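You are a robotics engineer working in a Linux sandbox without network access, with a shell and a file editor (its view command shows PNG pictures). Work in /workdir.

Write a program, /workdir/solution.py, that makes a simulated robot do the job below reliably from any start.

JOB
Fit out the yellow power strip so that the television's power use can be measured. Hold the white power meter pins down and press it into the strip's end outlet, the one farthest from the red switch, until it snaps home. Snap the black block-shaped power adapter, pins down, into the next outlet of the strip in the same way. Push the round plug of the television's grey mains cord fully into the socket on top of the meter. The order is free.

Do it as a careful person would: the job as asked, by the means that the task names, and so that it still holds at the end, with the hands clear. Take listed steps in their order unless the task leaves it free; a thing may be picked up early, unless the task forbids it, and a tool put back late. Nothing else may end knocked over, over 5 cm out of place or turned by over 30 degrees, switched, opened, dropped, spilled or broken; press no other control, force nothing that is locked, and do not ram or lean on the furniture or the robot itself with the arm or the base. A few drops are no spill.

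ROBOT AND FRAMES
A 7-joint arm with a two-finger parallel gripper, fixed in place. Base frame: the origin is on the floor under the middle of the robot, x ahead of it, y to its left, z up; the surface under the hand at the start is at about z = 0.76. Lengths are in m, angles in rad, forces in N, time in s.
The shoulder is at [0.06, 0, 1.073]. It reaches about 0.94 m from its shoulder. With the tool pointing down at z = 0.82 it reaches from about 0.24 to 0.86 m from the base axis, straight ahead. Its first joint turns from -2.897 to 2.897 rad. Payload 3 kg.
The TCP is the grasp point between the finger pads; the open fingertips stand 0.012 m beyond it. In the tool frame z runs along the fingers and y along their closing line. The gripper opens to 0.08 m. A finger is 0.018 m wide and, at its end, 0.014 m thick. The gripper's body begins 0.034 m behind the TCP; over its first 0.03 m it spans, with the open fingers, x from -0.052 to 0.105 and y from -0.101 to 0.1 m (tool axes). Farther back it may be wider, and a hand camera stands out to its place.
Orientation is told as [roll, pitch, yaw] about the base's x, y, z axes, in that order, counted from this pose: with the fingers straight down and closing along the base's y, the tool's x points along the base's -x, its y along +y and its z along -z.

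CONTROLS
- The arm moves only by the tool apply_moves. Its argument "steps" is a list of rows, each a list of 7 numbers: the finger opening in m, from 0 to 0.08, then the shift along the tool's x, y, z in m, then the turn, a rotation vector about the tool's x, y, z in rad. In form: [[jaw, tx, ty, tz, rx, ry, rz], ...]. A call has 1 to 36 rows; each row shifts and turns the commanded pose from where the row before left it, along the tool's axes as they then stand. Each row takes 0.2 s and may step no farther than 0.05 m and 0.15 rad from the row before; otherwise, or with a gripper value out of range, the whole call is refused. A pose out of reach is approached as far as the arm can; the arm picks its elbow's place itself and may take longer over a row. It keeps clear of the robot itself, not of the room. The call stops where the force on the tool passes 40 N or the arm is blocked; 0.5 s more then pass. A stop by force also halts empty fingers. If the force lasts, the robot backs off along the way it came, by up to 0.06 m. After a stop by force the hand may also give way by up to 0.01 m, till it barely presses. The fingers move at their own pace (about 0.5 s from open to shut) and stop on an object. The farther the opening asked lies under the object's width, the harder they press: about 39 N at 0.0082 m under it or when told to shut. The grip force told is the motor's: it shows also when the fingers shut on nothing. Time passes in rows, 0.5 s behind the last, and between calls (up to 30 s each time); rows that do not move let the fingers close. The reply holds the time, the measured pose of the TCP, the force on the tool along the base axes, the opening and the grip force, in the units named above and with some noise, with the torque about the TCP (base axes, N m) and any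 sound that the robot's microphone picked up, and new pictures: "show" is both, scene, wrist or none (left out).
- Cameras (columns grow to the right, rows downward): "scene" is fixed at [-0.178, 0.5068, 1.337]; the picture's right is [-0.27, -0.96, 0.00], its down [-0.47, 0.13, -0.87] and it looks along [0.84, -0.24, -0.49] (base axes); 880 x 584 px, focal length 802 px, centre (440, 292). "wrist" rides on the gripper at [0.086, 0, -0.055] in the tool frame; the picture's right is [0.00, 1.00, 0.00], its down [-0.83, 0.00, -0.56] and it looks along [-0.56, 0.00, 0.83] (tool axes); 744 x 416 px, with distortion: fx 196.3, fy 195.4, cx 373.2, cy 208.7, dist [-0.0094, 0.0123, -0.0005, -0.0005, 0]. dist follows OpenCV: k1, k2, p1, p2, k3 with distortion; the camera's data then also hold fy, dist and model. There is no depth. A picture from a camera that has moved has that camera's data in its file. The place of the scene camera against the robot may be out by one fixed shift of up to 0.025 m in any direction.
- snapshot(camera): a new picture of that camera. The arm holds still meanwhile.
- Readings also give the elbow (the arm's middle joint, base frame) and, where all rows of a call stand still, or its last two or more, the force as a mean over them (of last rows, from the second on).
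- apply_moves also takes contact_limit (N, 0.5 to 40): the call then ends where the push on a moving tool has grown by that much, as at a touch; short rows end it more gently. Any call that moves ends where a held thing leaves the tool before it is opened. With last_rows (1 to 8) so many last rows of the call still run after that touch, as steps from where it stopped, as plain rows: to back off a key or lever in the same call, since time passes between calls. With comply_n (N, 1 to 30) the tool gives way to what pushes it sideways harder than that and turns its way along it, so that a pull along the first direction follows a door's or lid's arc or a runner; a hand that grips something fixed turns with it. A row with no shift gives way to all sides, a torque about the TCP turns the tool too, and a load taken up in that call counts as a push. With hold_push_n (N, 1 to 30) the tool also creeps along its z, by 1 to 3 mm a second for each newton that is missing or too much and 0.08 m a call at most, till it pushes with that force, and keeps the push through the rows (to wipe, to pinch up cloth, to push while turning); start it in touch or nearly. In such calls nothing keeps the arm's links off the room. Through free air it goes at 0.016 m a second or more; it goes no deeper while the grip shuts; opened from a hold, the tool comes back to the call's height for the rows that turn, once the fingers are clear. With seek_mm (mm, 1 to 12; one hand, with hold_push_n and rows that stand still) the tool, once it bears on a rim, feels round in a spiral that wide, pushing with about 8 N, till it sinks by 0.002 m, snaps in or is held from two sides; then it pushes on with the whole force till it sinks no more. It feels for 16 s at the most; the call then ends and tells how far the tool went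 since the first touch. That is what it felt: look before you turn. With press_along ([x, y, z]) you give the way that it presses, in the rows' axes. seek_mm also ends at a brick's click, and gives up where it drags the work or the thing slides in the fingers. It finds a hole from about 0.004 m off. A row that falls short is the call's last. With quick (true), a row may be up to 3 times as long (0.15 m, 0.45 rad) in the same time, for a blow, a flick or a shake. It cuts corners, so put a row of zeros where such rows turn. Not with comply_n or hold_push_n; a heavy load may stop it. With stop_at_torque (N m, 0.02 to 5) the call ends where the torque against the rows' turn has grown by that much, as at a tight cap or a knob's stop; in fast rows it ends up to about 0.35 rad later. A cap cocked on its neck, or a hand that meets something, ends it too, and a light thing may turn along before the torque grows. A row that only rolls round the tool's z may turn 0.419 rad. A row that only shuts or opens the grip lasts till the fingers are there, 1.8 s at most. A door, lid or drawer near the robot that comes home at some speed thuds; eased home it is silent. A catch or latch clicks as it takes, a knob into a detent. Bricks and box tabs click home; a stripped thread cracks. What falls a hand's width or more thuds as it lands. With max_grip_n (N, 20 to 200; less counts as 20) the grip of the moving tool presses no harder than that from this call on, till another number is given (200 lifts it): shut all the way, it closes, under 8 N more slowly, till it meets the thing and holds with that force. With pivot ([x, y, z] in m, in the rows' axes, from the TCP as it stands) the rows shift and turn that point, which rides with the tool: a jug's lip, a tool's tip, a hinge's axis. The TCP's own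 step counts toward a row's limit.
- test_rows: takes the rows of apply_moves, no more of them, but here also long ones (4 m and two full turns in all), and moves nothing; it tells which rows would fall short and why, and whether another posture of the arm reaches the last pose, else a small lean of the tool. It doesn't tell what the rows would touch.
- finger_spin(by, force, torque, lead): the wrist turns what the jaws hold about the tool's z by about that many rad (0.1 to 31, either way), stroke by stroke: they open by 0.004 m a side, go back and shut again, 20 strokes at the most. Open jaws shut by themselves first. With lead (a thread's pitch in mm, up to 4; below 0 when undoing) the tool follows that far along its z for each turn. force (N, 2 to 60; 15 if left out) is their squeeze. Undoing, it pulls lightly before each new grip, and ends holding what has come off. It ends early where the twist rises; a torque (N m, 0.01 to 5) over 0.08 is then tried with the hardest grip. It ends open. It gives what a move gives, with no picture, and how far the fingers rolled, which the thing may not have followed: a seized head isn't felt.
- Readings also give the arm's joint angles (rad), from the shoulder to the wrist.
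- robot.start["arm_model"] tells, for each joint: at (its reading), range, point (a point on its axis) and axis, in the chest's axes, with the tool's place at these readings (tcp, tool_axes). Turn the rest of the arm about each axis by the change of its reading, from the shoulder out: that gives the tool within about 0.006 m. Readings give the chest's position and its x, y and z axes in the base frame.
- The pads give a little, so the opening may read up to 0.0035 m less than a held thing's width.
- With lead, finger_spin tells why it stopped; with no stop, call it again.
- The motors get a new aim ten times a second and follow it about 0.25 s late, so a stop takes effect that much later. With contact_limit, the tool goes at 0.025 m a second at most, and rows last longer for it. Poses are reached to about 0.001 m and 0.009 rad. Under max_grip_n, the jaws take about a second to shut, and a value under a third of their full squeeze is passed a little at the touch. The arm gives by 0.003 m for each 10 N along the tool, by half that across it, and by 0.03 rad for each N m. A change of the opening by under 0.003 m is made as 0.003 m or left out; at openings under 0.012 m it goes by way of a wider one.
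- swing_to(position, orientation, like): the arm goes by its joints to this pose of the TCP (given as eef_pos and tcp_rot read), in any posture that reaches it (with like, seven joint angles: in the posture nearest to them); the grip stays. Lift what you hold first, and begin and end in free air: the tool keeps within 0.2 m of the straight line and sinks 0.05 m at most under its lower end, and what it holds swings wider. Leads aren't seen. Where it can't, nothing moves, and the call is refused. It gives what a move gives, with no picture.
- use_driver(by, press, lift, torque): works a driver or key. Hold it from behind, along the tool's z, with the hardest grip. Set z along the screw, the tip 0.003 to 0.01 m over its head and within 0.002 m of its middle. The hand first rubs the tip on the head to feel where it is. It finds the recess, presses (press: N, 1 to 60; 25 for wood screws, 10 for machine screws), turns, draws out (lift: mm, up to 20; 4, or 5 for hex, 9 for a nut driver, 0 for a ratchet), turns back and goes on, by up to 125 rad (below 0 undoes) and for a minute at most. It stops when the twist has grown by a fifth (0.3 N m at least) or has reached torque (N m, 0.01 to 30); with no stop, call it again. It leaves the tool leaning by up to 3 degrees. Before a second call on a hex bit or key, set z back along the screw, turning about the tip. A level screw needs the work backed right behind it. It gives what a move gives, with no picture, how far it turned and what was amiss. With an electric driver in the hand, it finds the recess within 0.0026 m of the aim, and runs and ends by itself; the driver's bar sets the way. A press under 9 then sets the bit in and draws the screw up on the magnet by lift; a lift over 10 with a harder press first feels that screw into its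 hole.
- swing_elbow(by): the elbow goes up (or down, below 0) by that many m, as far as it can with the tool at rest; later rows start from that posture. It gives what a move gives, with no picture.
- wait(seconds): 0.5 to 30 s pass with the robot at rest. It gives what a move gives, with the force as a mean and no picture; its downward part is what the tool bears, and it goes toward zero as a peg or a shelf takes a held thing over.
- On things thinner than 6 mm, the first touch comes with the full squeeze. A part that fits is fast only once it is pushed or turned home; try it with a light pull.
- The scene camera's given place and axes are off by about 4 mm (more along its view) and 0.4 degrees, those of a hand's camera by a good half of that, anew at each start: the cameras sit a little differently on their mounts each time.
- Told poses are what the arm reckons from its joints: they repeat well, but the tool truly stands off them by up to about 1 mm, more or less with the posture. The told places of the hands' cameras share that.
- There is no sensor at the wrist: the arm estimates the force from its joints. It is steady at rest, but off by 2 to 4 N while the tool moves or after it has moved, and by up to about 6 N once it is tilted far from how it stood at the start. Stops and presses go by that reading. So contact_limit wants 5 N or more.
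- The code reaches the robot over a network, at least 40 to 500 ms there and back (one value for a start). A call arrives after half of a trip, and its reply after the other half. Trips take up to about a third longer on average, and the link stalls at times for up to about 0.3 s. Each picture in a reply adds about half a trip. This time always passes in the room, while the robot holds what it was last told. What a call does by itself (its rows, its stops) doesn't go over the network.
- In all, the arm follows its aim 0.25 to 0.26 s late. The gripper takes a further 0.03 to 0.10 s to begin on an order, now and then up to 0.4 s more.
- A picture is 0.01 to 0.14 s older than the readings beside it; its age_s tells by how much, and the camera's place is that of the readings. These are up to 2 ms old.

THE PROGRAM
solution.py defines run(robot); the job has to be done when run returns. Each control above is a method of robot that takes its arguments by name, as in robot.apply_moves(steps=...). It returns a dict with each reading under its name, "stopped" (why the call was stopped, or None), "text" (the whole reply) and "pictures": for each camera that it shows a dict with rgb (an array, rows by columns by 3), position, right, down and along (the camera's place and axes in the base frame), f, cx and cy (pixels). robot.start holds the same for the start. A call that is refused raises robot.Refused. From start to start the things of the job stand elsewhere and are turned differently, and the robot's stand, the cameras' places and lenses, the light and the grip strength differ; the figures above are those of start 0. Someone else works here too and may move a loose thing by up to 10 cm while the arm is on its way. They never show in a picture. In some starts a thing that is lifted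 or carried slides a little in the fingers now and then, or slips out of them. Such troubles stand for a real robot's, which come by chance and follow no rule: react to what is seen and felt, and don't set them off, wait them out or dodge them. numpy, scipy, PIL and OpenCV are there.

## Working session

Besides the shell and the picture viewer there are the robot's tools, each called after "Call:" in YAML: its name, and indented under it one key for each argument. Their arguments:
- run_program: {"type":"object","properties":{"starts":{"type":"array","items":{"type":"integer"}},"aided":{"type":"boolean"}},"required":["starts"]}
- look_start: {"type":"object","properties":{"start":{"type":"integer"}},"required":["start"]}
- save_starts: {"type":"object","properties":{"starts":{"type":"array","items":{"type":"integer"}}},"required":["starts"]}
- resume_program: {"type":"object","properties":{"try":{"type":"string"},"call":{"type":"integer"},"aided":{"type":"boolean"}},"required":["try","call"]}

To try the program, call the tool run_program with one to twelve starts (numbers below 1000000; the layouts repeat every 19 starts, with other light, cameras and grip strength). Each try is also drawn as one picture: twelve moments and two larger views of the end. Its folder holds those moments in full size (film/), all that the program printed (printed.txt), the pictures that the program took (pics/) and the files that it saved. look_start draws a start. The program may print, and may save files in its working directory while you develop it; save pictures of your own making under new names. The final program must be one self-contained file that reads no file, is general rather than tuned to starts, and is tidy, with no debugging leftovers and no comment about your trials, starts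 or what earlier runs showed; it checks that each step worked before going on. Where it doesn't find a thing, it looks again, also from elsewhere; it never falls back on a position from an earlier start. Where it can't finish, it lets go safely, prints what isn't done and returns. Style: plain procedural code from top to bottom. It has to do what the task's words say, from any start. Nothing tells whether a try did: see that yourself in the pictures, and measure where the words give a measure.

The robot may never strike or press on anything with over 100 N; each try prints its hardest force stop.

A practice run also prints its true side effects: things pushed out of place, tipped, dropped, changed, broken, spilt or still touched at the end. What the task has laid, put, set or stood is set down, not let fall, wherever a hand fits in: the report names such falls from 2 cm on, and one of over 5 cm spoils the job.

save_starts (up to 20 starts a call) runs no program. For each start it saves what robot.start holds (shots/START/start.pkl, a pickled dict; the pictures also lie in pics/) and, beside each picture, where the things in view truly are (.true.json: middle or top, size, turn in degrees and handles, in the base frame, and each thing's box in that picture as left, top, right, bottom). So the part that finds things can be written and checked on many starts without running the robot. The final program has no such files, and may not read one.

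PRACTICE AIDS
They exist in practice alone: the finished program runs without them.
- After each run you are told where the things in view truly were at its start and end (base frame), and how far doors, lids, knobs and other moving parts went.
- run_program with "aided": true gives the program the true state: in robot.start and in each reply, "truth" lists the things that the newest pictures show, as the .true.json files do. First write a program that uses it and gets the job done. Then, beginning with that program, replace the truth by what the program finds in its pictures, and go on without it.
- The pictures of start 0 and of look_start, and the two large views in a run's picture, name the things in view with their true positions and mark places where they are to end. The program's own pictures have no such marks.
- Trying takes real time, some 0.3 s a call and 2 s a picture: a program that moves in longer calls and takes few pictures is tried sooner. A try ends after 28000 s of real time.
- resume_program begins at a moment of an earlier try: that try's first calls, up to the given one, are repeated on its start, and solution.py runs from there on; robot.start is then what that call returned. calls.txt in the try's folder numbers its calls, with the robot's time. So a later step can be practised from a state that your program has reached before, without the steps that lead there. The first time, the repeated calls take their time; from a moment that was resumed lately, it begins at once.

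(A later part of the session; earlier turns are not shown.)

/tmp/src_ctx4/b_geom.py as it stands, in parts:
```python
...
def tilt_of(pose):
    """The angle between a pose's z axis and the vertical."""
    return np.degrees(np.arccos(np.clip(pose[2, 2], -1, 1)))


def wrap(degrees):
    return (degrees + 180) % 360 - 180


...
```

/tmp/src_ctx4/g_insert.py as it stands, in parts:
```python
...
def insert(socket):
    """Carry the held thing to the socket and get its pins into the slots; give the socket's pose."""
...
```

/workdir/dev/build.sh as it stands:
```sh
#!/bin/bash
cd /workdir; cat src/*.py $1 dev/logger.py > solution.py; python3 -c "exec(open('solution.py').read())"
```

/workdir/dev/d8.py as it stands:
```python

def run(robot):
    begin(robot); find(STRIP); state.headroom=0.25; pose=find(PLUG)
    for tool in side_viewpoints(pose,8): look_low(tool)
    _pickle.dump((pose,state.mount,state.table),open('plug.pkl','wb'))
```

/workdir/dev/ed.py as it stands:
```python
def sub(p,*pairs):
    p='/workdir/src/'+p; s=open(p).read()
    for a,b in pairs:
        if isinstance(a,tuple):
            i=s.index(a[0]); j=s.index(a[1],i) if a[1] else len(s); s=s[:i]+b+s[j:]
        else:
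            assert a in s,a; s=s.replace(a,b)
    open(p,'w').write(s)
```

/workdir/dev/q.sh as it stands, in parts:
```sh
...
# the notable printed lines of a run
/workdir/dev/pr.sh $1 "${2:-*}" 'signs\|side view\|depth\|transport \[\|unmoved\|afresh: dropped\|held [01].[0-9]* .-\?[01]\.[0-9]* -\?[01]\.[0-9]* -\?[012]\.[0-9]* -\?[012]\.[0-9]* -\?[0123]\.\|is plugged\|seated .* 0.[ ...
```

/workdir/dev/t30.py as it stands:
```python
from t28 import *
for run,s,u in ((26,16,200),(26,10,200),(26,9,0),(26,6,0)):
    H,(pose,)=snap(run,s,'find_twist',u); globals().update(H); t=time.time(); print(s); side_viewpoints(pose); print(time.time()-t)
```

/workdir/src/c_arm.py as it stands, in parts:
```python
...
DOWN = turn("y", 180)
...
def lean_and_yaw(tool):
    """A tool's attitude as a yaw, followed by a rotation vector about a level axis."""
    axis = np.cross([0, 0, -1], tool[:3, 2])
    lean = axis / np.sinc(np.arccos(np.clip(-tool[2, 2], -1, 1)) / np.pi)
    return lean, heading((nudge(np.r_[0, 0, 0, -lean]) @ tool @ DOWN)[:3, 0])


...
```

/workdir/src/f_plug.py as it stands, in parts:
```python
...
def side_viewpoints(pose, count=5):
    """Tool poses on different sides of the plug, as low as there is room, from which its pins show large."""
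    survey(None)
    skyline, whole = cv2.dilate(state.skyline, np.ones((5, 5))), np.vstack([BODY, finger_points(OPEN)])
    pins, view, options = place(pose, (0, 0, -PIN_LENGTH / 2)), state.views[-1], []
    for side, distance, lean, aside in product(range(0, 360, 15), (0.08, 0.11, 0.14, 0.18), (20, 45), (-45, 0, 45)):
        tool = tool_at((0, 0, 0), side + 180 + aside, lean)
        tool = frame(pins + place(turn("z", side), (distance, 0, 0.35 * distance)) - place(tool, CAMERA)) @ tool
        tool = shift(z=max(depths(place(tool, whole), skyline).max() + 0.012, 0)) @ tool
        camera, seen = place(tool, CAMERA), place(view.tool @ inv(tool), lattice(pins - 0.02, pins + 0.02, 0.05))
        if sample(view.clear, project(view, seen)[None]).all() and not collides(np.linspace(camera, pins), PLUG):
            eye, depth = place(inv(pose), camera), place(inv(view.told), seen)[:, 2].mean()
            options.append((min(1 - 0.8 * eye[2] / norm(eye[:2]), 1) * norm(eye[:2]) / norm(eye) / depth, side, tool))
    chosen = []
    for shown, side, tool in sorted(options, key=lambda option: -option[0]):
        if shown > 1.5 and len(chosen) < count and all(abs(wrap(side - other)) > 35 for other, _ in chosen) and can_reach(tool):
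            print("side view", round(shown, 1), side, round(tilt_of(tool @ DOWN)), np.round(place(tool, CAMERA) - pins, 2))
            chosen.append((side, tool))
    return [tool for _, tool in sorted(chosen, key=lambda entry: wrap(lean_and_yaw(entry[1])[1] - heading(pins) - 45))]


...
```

```bash
cd /workdir; python3 - <<'E'
import sys; sys.path.insert(0,'/workdir/dev')
from ed import sub
sub('f_plug.py',('(0.08, 0.11, 0.14, 0.18), (20, 45), (-45, 0, 45))','(0.09, 0.12, 0.16, 0.2), (25, 45), (-60, -40, 0, 40, 60))'),('round(tilt_of(tool @ DOWN)), np','round(tilt_of(tool @ DOWN)), round(wrap(lean_and_yaw(tool)[1] - side - 180)), np'))
E
cd dev; python3 t30.py | head -16
```

```text
16
side view 4.7 180 25 60 [-0.12  0.    0.08]
side view 4.7 15 45 -40 [0.12 0.03 0.08]
side view 4.4 120 45 -40 [-0.1   0.17  0.07]
side view 3.1 300 45 -40 [ 0.08 -0.14  0.11]
side view 2.6 75 25 -60 [0.04 0.15 0.13]
0.5356767177581787
10
side view 4.5 180 25 60 [-0.16  0.    0.09]
side view 4.4 240 45 0 [-0.05 -0.08  0.06]
side view 3.8 105 25 -60 [-0.04  0.15  0.1 ]
side view 3.3 60 45 -40 [0.08 0.14 0.1 ]
side view 3.0 300 45 -40 [ 0.1  -0.17  0.11]
0.4873039722442627
9
side view 4.5 195 45 40 [-0.19 -0.05  0.07]
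```

```bash
cd /workdir; dev/build.sh dev/d8.py
```

```text
(no output)
```

Call:
run_program:
  starts: [10,16,9,3,12,15,18,11]
  aided: true

```text
start 10: the program ran to its end; ended at 148 s after 75 calls; force stops 0; side effects: none; picture: runs/027_start10/film.png
truly, at the start (base frame, m): second board outlet middle [0.458, 0.535, 0.794], turned -33.0 degrees; right board outlet middle [0.565, 0.465, 0.794], turned -33.0 degrees; television plug middle [0.474, 0.344, 0.793], turned -153.0 degrees; meter outlet middle [0.396, 0.302, 0.82], turned -50.0 degrees; power adapter middle [0.344, 0.471, 0.791], turned -45.0 degrees; meter mode key middle [0.369, 0.364, 0.804], slid to -0.0 (shut 0.0, open 0.001); dust brush middle [-0.071, 0.707, 0.778], turned -31.0 degrees; meter reset key middle [0.384, 0.346, 0.81], slid to -0.0 (shut 0.0, open 0.001); power board switch middle [0.312, 0.628, 0.796], turned to 12.0 degrees (shut -12.0, open 12.0); power meter middle [0.378, 0.323, 0.782], turned -50.0 degrees
truly, at the end (base frame, m): second board outlet middle [0.458, 0.535, 0.794], turned -33.0 degrees; right board outlet middle [0.565, 0.465, 0.794], turned -33.0 degrees; television plug middle [0.474, 0.344, 0.793], turned -153.0 degrees; meter outlet middle [0.396, 0.302, 0.82], turned -50.0 degrees; meter mode key middle [0.369, 0.364, 0.804], slid to -0.0 (shut 0.0, open 0.001); power adapter middle [0.344, 0.471, 0.791], turned -45.0 degrees; meter reset key middle [0.384, 0.346, 0.81], slid to -0.0 (shut 0.0, open 0.001); power meter middle [0.378, 0.323, 0.782], turned -50.0 degrees; power board middle [0.443, 0.544, 0.777], turned -33.0 degrees; coiled av lead middle [0.409, 0.773, 0.806], turned -53.0 degrees
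truly, parts that move: meter mode key slides from 0 (shut) to 1 (open) mm: -0 at the start, -0 to -0 on the way, -0 at the end; meter reset key slides from 0 (shut) to 1 (open) mm: -0 at the start, -0 to -0 on the way, -0 at the end; power board switch turns from -12 (shut) to 12 (open) degrees: 12 at the start, 12 to 12 on the way, 12 at the end; universal remote louder key slides from 0 (shut) to 1 (open) mm: -0 at the start, -0 to -0 on the way, -0 at the end; universal remote mute key slides from 0 (shut) to 1 (open) mm: -0 at the start, -0 to -0 on the way, -0 at the end; console power switch slides from 0 (shut) to 12 (open) mm: 12 at the start, 12 to 12 on the way, 12 at the end; console reset button slides from 0 (shut) to 3 (open) mm: -0 at the start, -0 to -0 on the way, -0 at the end

start 16: the program ran to its end; ended at 126 s after 73 calls; force stops 0; side effects: none; picture: runs/027_start16/film.png
truly, at the start (base frame, m): second board outlet middle [0.493, 0.499, 0.794], turned -33.0 degrees; right board outlet middle [0.6, 0.43, 0.794], turned -33.0 degrees; television plug middle [0.508, 0.326, 0.793], turned -162.0 degrees; meter outlet middle [0.435, 0.272, 0.82], turned -49.0 degrees; power adapter middle [0.379, 0.436, 0.791], turned -45.0 degrees; meter mode key middle [0.407, 0.334, 0.804], slid to -0.0 (shut 0.0, open 0.001); power board switch middle [0.347, 0.593, 0.796], turned to 12.0 degrees (shut -12.0, open 12.0); meter reset key middle [0.423, 0.316, 0.81], slid to -0.0 (shut 0.0, open 0.001); power meter middle [0.417, 0.293, 0.782], turned -49.0 degrees
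truly, at the end (base frame, m): second board outlet middle [0.493, 0.499, 0.794], turned -33.0 degrees; right board outlet middle [0.6, 0.43, 0.794], turned -33.0 degrees; television plug middle [0.508, 0.326, 0.793], turned -162.0 degrees; meter outlet middle [0.435, 0.272, 0.82], turned -49.0 degrees; meter reset key middle [0.423, 0.316, 0.81], slid to -0.0 (shut 0.0, open 0.001); meter mode key middle [0.407, 0.334, 0.804], slid to -0.0 (shut 0.0, open 0.001); power adapter middle [0.379, 0.436, 0.791], turned -45.0 degrees; power meter middle [0.417, 0.293, 0.782], turned -49.0 degrees; power board middle [0.479, 0.509, 0.777], turned -33.0 degrees; power board switch middle [0.347, 0.593, 0.796], turned to 12.0 degrees (shut -12.0, open 12.0); gamepad plug middle [0.756, 0.451, 0.791], turned -91.0 degrees; gamepad cord middle [0.772, 0.524, 0.767]; coiled av lead middle [0.444, 0.738, 0.806], turned -53.0 degrees; phono plug middle [0.718, 0.665, 0.765], turned -37.0 degrees; adapter cord middle [0.776, 0.622, 0.771]; phono plug middle [0.731, 0.679, 0.765], turned -27.0 degrees
truly, parts that move: meter mode key slides from 0 (shut) to 1 (open) mm: -0 at the start, -0 to -0 on the way, -0 at the end; power board switch turns from -12 (shut) to 12 (open) degrees: 12 at the start, 12 to 12 on the way, 12 at the end; meter reset key slides from 0 (shut) to 1 (open) mm: -0 at the start, -0 to -0 on the way, -0 at the end; console power switch slides from 0 (shut) to 12 (open) mm: 12 at the start, 12 to 12 on the way, 12 at the end; console reset button slides from 0 (shut) to 3 (open) mm: -0 at the start, -0 to -0 on the way, -0 at the end

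start 9: the program ran to its end; ended at 126 s after 69 calls; force stops 0; side effects: none; picture: runs/027_start9/film.png
truly, at the start (base frame, m): second board outlet middle [0.528, 0.535, 0.794], turned -33.0 degrees; right board outlet middle [0.636, 0.465, 0.794], turned -33.0 degrees; television plug middle [0.664, 0.383, 0.793], turned -105.0 degrees; meter outlet middle [0.462, 0.301, 0.82], turned -52.0 degrees; light pen plug middle [0.767, 0.132, 0.767], turned 45.0 degrees
truly, at the end (base frame, m): second board outlet middle [0.528, 0.535, 0.794], turned -33.0 degrees; right board outlet middle [0.636, 0.465, 0.794], turned -33.0 degrees; television plug middle [0.664, 0.383, 0.793], turned -105.0 degrees; meter outlet middle [0.462, 0.301, 0.82], turned -52.0 degrees; power board middle [0.514, 0.544, 0.777], turned -33.0 degrees; meter reset key middle [0.452, 0.346, 0.81], slid to -0.0 (shut 0.0, open 0.001); meter mode key middle [0.437, 0.364, 0.804], slid to -0.0 (shut 0.0, open 0.001); power adapter middle [0.414, 0.471, 0.791], turned -45.0 degrees; power meter middle [0.445, 0.323, 0.782], turned -52.0 degrees; power board switch middle [0.383, 0.628, 0.796], turned to 12.0 degrees (shut -12.0, open 12.0); adapter cord middle [0.812, 0.657, 0.771]; coiled av lead middle [0.48, 0.773, 0.806], turned -53.0 degrees; light pen plug middle [0.767, 0.132, 0.767], turned 45.0 degrees; short white lead middle [0.451, 0.853, 0.806]; disc player middle [0.481, 0.856, 0.779], turned -52.0 degrees
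truly, parts that move: meter reset key slides from 0 (shut) to 1 (open) mm: -0 at the start, -0 to -0 on the way, -0 at the end; meter mode key slides from 0 (shut) to 1 (open) mm: -0 at the start, -0 to -0 on the way, -0 at the end; console reset button slides from 0 (shut) to 3 (open) mm: -0 at the start, -0 to -0 on the way, -0 at the end; console power switch slides from 0 (shut) to 12 (open) mm: 12 at the start, 12 to 12 on the way, 12 at the end; power board switch turns from -12 (shut) to 12 (open) degrees: 12 at the start, 12 to 12 on the way, 12 at the end; universal remote mute key slides from 0 (shut) to 1 (open) mm: -0 at the start, -0 to -0 on the way, -0 at the end

start 3: the program ran to its end; ended at 108 s after 59 calls; force stops 0; side effects: none; picture: runs/027_start3/film.png
truly, at the start (base frame, m): second board outlet middle [0.493, 0.57, 0.794], turned -33.0 degrees; right board outlet middle [0.6, 0.5, 0.794], turned -33.0 degrees; television plug middle [0.774, 0.25, 0.793], turned 108.0 degrees; meter outlet middle [0.427, 0.337, 0.82], turned -52.0 degrees; meter reset key middle [0.416, 0.382, 0.81], slid to -0.0 (shut 0.0, open 0.001); power meter middle [0.409, 0.359, 0.782], turned -52.0 degrees; meter mode key middle [0.402, 0.4, 0.804], slid to -0.0 (shut 0.0, open 0.001); power adapter middle [0.379, 0.506, 0.791], turned -45.0 degrees
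truly, at the end (base frame, m): second board outlet middle [0.493, 0.57, 0.794], turned -33.0 degrees; right board outlet middle [0.6, 0.5, 0.794], turned -33.0 degrees; television plug middle [0.774, 0.25, 0.793], turned 108.0 degrees; meter outlet middle [0.427, 0.337, 0.82], turned -52.0 degrees; light pen plug middle [0.732, 0.168, 0.767], turned 45.0 degrees; light pen middle [0.828, 0.128, 0.767], turned -45.0 degrees; television mains cord middle [0.909, 0.2, 0.784]; phono plug middle [0.849, 0.312, 0.765], turned 164.0 degrees; television remote power key middle [0.938, 0.175, 0.779], slid to -0.0 (shut 0.0, open 0.001); television remote one key middle [0.95, 0.165, 0.779], slid to -0.0 (shut 0.0, open 0.001); television remote source key middle [0.951, 0.197, 0.779], slid to -0.0 (shut 0.0, open 0.001); television remote two key middle [0.958, 0.178, 0.779], slid to -0.0 (shut 0.0, open 0.001); console reset button middle [0.862, 0.403, 0.831], slid to -0.0 (shut 0.0, open 0.003); television remote four key middle [0.962, 0.158, 0.779], slid to -0.0 (shut 0.0, open 0.001); television remote three key middle [0.965, 0.191, 0.779], slid to -0.0 (shut 0.0, open 0.001); television remote five key middle [0.97, 0.171, 0.779], slid to -0.0 (shut 0.0, open 0.001)
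truly, parts that move: meter reset key slides from 0 (shut) to 1 (open) mm: -0 at the start, -0 to -0 on the way, -0 at the end; meter mode key slides from 0 (shut) to 1 (open) mm: -0 at the start, -0 to -0 on the way, -0 at the end; power board switch turns from -12 (shut) to 12 (open) degrees: 12 at the start, 12 to 12 on the way, 12 at the end; console power switch slides from 0 (shut) to 12 (open) mm: 12 at the start, 12 to 12 on the way, 12 at the end; console reset button slides from 0 (shut) to 3 (open) mm: -0 at the start, -0 to -0 on the way, -0 at the end; television remote power key slides from 0 (shut) to 1 (open) mm: -0 at the start, -0 to -0 on the way, -0 at the end; television remote source key slides from 0 (shut) to 1 (open) mm: -0 at the start, -0 to -0 on the way, -0 at the end; television remote one key slides from 0 (shut) to 1 (open) mm: -0 at the start, -0 to -0 on the way, -0 at the end

start 12: the program ran to its end; ended at 130 s after 73 calls; force stops 0; side effects: none; picture: runs/027_start12/film.png
truly, at the start (base frame, m): second board outlet middle [0.493, 0.57, 0.794], turned -33.0 degrees; right board outlet middle [0.6, 0.5, 0.794], turned -33.0 degrees; television plug middle [0.507, 0.196, 0.793], turned 96.0 degrees; meter outlet middle [0.427, 0.336, 0.82], turned -52.0 degrees; power adapter middle [0.379, 0.506, 0.791], turned -45.0 degrees; meter mode key middle [0.402, 0.4, 0.804], slid to -0.0 (shut 0.0, open 0.001); meter reset key middle [0.416, 0.381, 0.81], slid to -0.0 (shut 0.0, open 0.001); power meter middle [0.409, 0.359, 0.782], turned -52.0 degrees; power board switch middle [0.348, 0.664, 0.796], turned to 12.0 degrees (shut -12.0, open 12.0); power board middle [0.479, 0.579, 0.777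], turned -33.0 degrees
truly, at the end (base frame, m): second board outlet middle [0.493, 0.57, 0.794], turned -33.0 degrees; right board outlet middle [0.6, 0.5, 0.794], turned -33.0 degrees; television plug middle [0.507, 0.196, 0.793], turned 96.0 degrees; meter outlet middle [0.427, 0.336, 0.82], turned -52.0 degrees; light pen plug middle [0.732, 0.168, 0.767], turned 45.0 degrees; power meter middle [0.409, 0.359, 0.782], turned -52.0 degrees; meter reset key middle [0.416, 0.381, 0.81], slid to -0.0 (shut 0.0, open 0.001); light pen middle [0.828, 0.128, 0.767], turned -45.0 degrees; meter mode key middle [0.402, 0.4, 0.804], slid to -0.0 (shut 0.0, open 0.001); television mains cord middle [0.866, 0.193, 0.782]; phono plug middle [0.849, 0.312, 0.765], turned 164.0 degrees; television remote power key middle [0.938, 0.174, 0.779], slid to -0.0 (shut 0.0, open 0.001); console reset button middle [0.862, 0.402, 0.831], slid to -0.0 (shut 0.0, open 0.003); television remote one key middle [0.95, 0.165, 0.779], slid to -0.0 (shut 0.0, open 0.001); power adapter middle [0.379, 0.506, 0.791], turned -45.0 degrees; television remote source key middle [0.952, 0.197, 0.779], slid to -0.0 (shut 0.0, open 0.001)
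truly, parts that move: meter mode key slides from 0 (shut) to 1 (open) mm: -0 at the start, -0 to -0 on the way, -0 at the end; meter reset key slides from 0 (shut) to 1 (open) mm: -0 at the start, -0 to -0 on the way, -0 at the end; power board switch turns from -12 (shut) to 12 (open) degrees: 12 at the start, 12 to 12 on the way, 12 at the end; console power switch slides from 0 (shut) to 12 (open) mm: 12 at the start, 12 to 12 on the way, 12 at the end; console reset button slides from 0 (shut) to 3 (open) mm: -0 at the start, -0 to -0 on the way, -0 at the end; television remote power key slides from 0 (shut) to 1 (open) mm: -0 at the start, -0 to -0 on the way, -0 at the end; television remote one key slides from 0 (shut) to 1 (open) mm: -0 at the start, -0 to -0 on the way, -0 at the end; television remote source key slides from 0 (shut) to 1 (open) mm: -0 at the start, -0 to -0 on the way, -0 at the end

start 15: the program ran to its end; ended at 144 s after 83 calls; force stops 0; side effects: none; picture: runs/027_start15/film.png
truly, at the start (base frame, m): second board outlet middle [0.493, 0.499, 0.794], turned -33.0 degrees; right board outlet middle [0.6, 0.43, 0.794], turned -33.0 degrees; television plug middle [0.456, 0.128, 0.793], turned 58.0 degrees; meter outlet middle [0.427, 0.266, 0.82], turned -52.0 degrees
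truly, at the end (base frame, m): second board outlet middle [0.493, 0.499, 0.794], turned -33.0 degrees; right board outlet middle [0.6, 0.43, 0.794], turned -33.0 degrees; television plug middle [0.456, 0.128, 0.793], turned 58.0 degrees; meter outlet middle [0.427, 0.266, 0.82], turned -52.0 degrees; power meter middle [0.409, 0.288, 0.782], turned -52.0 degrees; meter reset key middle [0.416, 0.311, 0.81], slid to -0.0 (shut 0.0, open 0.001); meter mode key middle [0.402, 0.329, 0.804], slid to -0.0 (shut 0.0, open 0.001); power adapter middle [0.379, 0.436, 0.791], turned -45.0 degrees; power board middle [0.479, 0.509, 0.777], turned -33.0 degrees; television mains cord middle [0.86, 0.122, 0.783]
truly, parts that move: television remote power key slides from 0 (shut) to 1 (open) mm: -0 at the start, -0 to -0 on the way, -0 at the end; television remote one key slides from 0 (shut) to 1 (open) mm: -0 at the start, -0 to -0 on the way, -0 at the end; meter reset key slides from 0 (shut) to 1 (open) mm: -0 at the start, -0 to -0 on the way, -0 at the end; television remote source key slides from 0 (shut) to 1 (open) mm: -0 at the start, -0 to -0 on the way, -0 at the end; television remote two key slides from 0 (shut) to 1 (open) mm: -0 at the start, -0 to -0 on the way, -0 at the end; television remote three key slides from 0 (shut) to 1 (open) mm: -0 at the start, -0 to -0 on the way, -0 at the end; meter mode key slides from 0 (shut) to 1 (open) mm: -0 at the start, -0 to -0 on the way, -0 at the end; console reset button slides from 0 (shut) to 3 (open) mm: -0 at the start, -0 to -0 on the way, -0 at the end

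start 18: the program ran to its end; ended at 149 s after 85 calls; force stops 0; side effects: none; picture: runs/027_start18/film.png
truly, at the start (base frame, m): second board outlet middle [0.493, 0.641, 0.794], turned -33.0 degrees; right board outlet middle [0.6, 0.571, 0.794], turned -33.0 degrees; television plug middle [0.548, 0.289, 0.793], turned 141.0 degrees; meter outlet middle [0.427, 0.407, 0.82], turned -52.0 degrees
truly, at the end (base frame, m): second board outlet middle [0.493, 0.641, 0.794], turned -33.0 degrees; right board outlet middle [0.6, 0.571, 0.794], turned -33.0 degrees; television plug middle [0.548, 0.289, 0.793], turned 141.0 degrees; meter outlet middle [0.427, 0.407, 0.82], turned -52.0 degrees; meter reset key middle [0.416, 0.452, 0.81], slid to -0.0 (shut 0.0, open 0.001); power meter middle [0.409, 0.429, 0.782], turned -52.0 degrees; meter mode key middle [0.402, 0.47, 0.804], slid to -0.0 (shut 0.0, open 0.001); power adapter middle [0.379, 0.577, 0.791], turned -45.0 degrees; power board middle [0.479, 0.65, 0.777], turned -33.0 degrees; light pen plug middle [0.732, 0.238, 0.767], turned 45.0 degrees; television mains cord middle [0.866, 0.267, 0.782]; power board switch middle [0.348, 0.734, 0.796], turned to 12.0 degrees (shut -12.0, open 12.0); light pen middle [0.828, 0.199, 0.767], turned -45.0 degrees
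truly, parts that move: meter reset key slides from 0 (shut) to 1 (open) mm: -0 at the start, -0 to -0 on the way, -0 at the end; television remote power key slides from 0 (shut) to 1 (open) mm: -0 at the start, -0 to -0 on the way, -0 at the end; television remote one key slides from 0 (shut) to 1 (open) mm: -0 at the start, -0 to -0 on the way, -0 at the end; console reset button slides from 0 (shut) to 3 (open) mm: -0 at the start, -0 to -0 on the way, -0 at the end; television remote source key slides from 0 (shut) to 1 (open) mm: -0 at the start, -0 to -0 on the way, -0 at the end; television remote two key slides from 0 (shut) to 1 (open) mm: -0 at the start, -0 to -0 on the way, -0 at the end; meter mode key slides from 0 (shut) to 1 (open) mm: -0 at the start, -0 to -0 on the way, -0 at the end; power board switch turns from -12 (shut) to 12 (open) degrees: 12 at the start, 12 to 12 on the way, 12 at the end

start 11: the program ran to its end; ended at 137 s after 75 calls; force stops 0; side effects: none; picture: runs/027_start11/film.png
truly, at the start (base frame, m): second board outlet middle [0.493, 0.57, 0.794], turned -33.0 degrees; right board outlet middle [0.6, 0.5, 0.794], turned -33.0 degrees; television plug middle [0.497, 0.233, 0.793], turned -105.0 degrees; meter outlet middle [0.427, 0.336, 0.82], turned -52.0 degrees; meter reset key middle [0.416, 0.381, 0.81], slid to -0.0 (shut 0.0, open 0.001); meter mode key middle [0.402, 0.4, 0.804], slid to -0.0 (shut 0.0, open 0.001); power meter middle [0.409, 0.359, 0.782], turned -52.0 degrees; power adapter middle [0.379, 0.506, 0.791], turned -45.0 degrees
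truly, at the end (base frame, m): right board outlet middle [0.6, 0.5, 0.794], turned -33.0 degrees; television plug middle [0.497, 0.233, 0.793], turned -105.0 degrees; meter outlet middle [0.427, 0.336, 0.82], turned -52.0 degrees; meter reset key middle [0.416, 0.381, 0.81], slid to -0.0 (shut 0.0, open 0.001); meter mode key middle [0.402, 0.4, 0.804], slid to -0.0 (shut 0.0, open 0.001); power meter middle [0.409, 0.359, 0.782], turned -52.0 degrees; power adapter middle [0.379, 0.506, 0.791], turned -45.0 degrees; power board middle [0.479, 0.579, 0.777], turned -33.0 degrees; power board switch middle [0.348, 0.664, 0.796], turned to 12.0 degrees (shut -12.0, open 12.0); gamepad plug middle [0.756, 0.521, 0.791], turned -91.0 degrees; gamepad cord middle [0.772, 0.595, 0.767]
truly, parts that move: meter reset key slides from 0 (shut) to 1 (open) mm: -0 at the start, -0 to -0 on the way, -0 at the end; meter mode key slides from 0 (shut) to 1 (open) mm: -0 at the start, -0 to -0 on the way, -0 at the end; power board switch turns from -12 (shut) to 12 (open) degrees: 12 at the start, 12 to 12 on the way, 12 at the end; console power switch slides from 0 (shut) to 12 (open) mm: 12 at the start, 12 to 12 on the way, 12 at the end; console reset button slides from 0 (shut) to 3 (open) mm: -0 at the start, -0 to -0 on the way, -0 at the end; television remote power key slides from 0 (shut) to 1 (open) mm: -0 at the start, -0 to -0 on the way, -0 at the end; television remote aspect key slides from 0 (shut) to 1 (open) mm: -0 at the start, -0 to -0 on the way, -0 at the end
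```

```bash
cd /workdir; ls; wc -l src/*.py; cat dev/build.sh; cat src/a_head.py src/b_geom.py src/b_things.py
```

```text
dev
pics
runs
shots
solution.py
src
start0
v
   17 src/a_head.py
   76 src/b_geom.py
   59 src/b_things.py
  152 src/c_arm.py
  214 src/d_see.py
  203 src/e_find.py
  388 src/f_grasp.py
   75 src/f_plug.py
   73 src/g_insert.py
  104 src/h_main.py
 1361 total
#!/bin/bash
cd /workdir; cat src/*.py $1 dev/logger.py > solution.py; python3 -c "exec(open('solution.py').read())"
"""Plug the adapter and the power meter into the strip, and the television into the meter.

Poses are 4x4 matrices, lengths are in metres and angles in degrees unless a name says otherwise.
The frame of each of the three things lies in its face, amid its pins, with the pins along -z;
a socket's frame lies in its plate. A thing is home when its frame meets its socket's.
"""
from collections import deque
from itertools import islice, product
from types import SimpleNamespace

import cv2
import numpy as np
from numpy.linalg import inv, norm
from scipy.ndimage import maximum_filter1d, rank_filter
from scipy.optimize import least_squares
from scipy.spatial.transform import Rotation

# ---------------------------------------------------------------- geometry

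def frame(position=(0, 0, 0), axes=np.eye(3)):
    pose = np.eye(4)
    pose[:3, :3], pose[:3, 3] = axes, position
    return pose


def shift(x=0.0, y=0.0, z=0.0):
    return frame((x, y, z))


def turn(axis, degrees):
    return frame(axes=Rotation.from_euler(axis, degrees, degrees=True).as_matrix())


def nudge(step):
    """The pose of a shift followed by a rotation vector."""
    return frame(step[:3], cv2.Rodrigues(np.asarray(step[3:], float))[0])


def step_between(a, b):
    """The shift and rotation vector, in the axes of a, that lead from a to b."""
    change = inv(a) @ b
    return np.r_[change[:3, 3], Rotation.from_matrix(change[:3, :3]).as_rotvec()]


def gap(a, b):
    """The distance and the angle between two poses."""
    step = step_between(a, b)
    return norm(step[:3]), np.degrees(norm(step[3:]))


def place(pose, points):
    return np.asarray(points) @ pose[:3, :3].T + pose[:3, 3]


def heading(vector):
    return np.degrees(np.arctan2(vector[1], vector[0]))


def level(vector):
    """The level unit vector with the same heading."""
    return turn("z", heading(vector))[:3, 0]


def tilt_of(pose):
    """The angle between a pose's z axis and the vertical."""
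    return np.degrees(np.arccos(np.clip(pose[2, 2], -1, 1)))


def wrap(degrees):
    return (degrees + 180) % 360 - 180


def block(low, high, radius=0.0):
    """Points whose hull is a box with rounded edges."""
    low, high = np.array(low) + radius, np.array(high) - radius
    octant = np.array([(i, j, 3 - i - j) for i in range(4) for j in range(4 - i)], float)
    octant *= radius / norm(octant, axis=1, keepdims=True)
    signs = [np.array([x, y, z]) for x in (-1, 1) for y in (-1, 1) for z in (-1, 1)]
    return np.unique(np.vstack([np.where(s > 0, high, low) + s * octant for s in signs]), axis=0)


def lattice(low, high, grain=0.01):
    """Points that fill a box."""
    ticks = [np.linspace(a, b, int((b - a) / grain) + 2) for a, b in zip(low, high)]
    return np.stack(np.meshgrid(*ticks), -1).reshape(-1, 3)


def lathe(profile):
    """Points of a body turned about z, from (radius, height) pairs."""
    angles = np.radians(np.arange(0, 360, 12))
    return np.array([(r * np.cos(a), r * np.sin(a), z) for r, z in profile for a in angles])


# ---------------------------------------------------------------- shapes

PINS = np.array([(-0.007, 0.0054, 0), (0.007, 0.0054, 0), (0, -0.0086, 0)])
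PIN_LENGTH = 0.016
BLADES = [block(pin - (0.0009, 0.003, 0.0155), pin + (0.0009, 0.003, 0)) for pin in PINS]
PLATE_HEIGHT = 0.035
CEILING = 0.13  # no loose thing on the table is taller
GRAIN = 0.005  # of the height map
END_OUTLET, NEXT_OUTLET, LAST_OUTLET = np.eye(4), shift(x=-0.1282), shift(x=-0.2514)
METER_SOCKET = shift(0.0018, -0.0003, 0.044)
SOCKETS = [END_OUTLET, NEXT_OUTLET, LAST_OUTLET, END_OUTLET @ METER_SOCKET]
NECK = (0, 0, 0.042)
METER_KEYS = np.array([(-0.077, 0.011, 0.04), (-0.031, 0.027, 0.049)])
CORD_STUB = block((-0.0205, 0.032, 0.037), (-0.0165, 0.041, 0.041))

# seat: where it belongs, in the strip's frame; parts: convex pieces of the shape;
# channel and sign: the colour step at its edge (0: either way);
# mark, girth, anchor: the patch by which it is spotted, the patch's radius and where that lies;
# rests: the attitudes in which it may lie, each tried at every yaw_step;
# stages: how it may be set down after a tumble, as (steps left to stand on its pins, axis, angles).
STRIP = SimpleNamespace(
    name="power strip", channel="yellow", sign=1,
    parts=[block((-0.325, -0.031, -0.035), (0.035, 0.031, -0.001), 0.006)], feet=[],
    mark=lambda view: view.red > 0.15, girth=(0.006, 0.02), anchor=(-0.301, 0, 0),
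    rests=[np.eye(4)], yaw_step=10)
ADAPTER = SimpleNamespace(
    name="adapter", seat=NEXT_OUTLET, channel="bright", sign=-1,
    parts=[block((-0.0233, -0.0341, 0.0007), (0.0233, 0.0289, 0.0453), 0.0035)], feet=BLADES,
    mark=lambda view: (view.bright < 0.45) | (view.bright < 0.75) & (view.pale > 0.35 * view.bright),
    girth=(0.014, 0.042), anchor=(0, -0.002, 0.023),
    rests=[np.eye(4), turn("x", 90), turn("y", 90), turn("x", 35), turn("y", 35)], yaw_step=36,
    stages=[(0, "x", [0]), (0.5, "x", [37, -37]), (0.6, "y", [45, -45]), (1, "x", [90]), (1, "y", [90, -90])])
METER = SimpleNamespace(
    name="power meter", seat=END_OUTLET, channel="pale", sign=1,
    parts=[block((-0.0968, -0.03, 0.004), (0.0287, 0.03, 0.0428), 0.0042)], feet=BLADES,
    mark=lambda view: view.pale > 0.6, girth=(0.014, 0.045), anchor=(-0.034, 0, 0.023),
    rests=[turn("y", -14), turn("x", 90), turn("x", 180), turn("x", 35), turn("y", 90)], yaw_step=36,
    stages=[(0, "y", [-14]), (0.1, "y", [10]), (0.6, "x", [50, -50]), (1, "y", [90, -90]), (2, "x", [90, -90])])
PLUG = SimpleNamespace(
    name="television plug", seat=END_OUTLET @ METER_SOCKET, channel="pale", sign=0,
    parts=[lathe([(0.0178, 0), (0.0183, 0.003), (0.0179, 0.008), (0.0165, 0.013), (0.0137, 0.018), (0.0095, 0.023)]),
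           lathe([(0.0095, 0.023), (0.0067, 0.03)]), lathe([(0.0067, 0.03), (0.0056, 0.05)])], feet=BLADES,
    mark=lambda view: view.pale > 0.28, girth=(0.012, 0.026), anchor=(0, 0, 0.01),
    rests=[turn("y", 10), turn("y", 45), turn("y", 80), turn("y", 107)], yaw_step=45,
    stages=[(0, "y", [0]), (0.3, "y", [20]), (0.7, "y", [45]), (1.2, "y", [70]), (2, "y", [105])])
THINGS = (ADAPTER, METER, PLUG)

# The hand, in the tool's frame; the finger is drawn with its pad at y = 0.
FINGER = [block((-0.009, 0, -0.01), (0.009, 0.014, 0.012)),
          np.vstack([block((-0.009, 0.008, 0), (0.009, 0.015, 0.001)),
                     block((-0.012, 0.008, -0.036), (0.012, 0.03, -0.035))])]
BODY = np.vstack([lattice((-0.02, -0.1, -0.05), (0.02, 0.1, -0.034), 0.012),
                  lattice((-0.032, -0.1, -0.09), (0.032, 0.1, -0.05), 0.015),
                  lattice((-0.052, -0.03, -0.09), (-0.03, 0.03, -0.038)),
                  place(shift(0.086, 0, -0.055) @ turn("y", -34), lattice((-0.02, -0.02, -0.038), (0.02, 0.02, 0.002)))])
PALM_EDGE = (0.02, 0, -0.036)
LINE_OF_SIGHT = lattice((0.025, -0.008, -0.03), (0.06, 0.008, 0.005))
```

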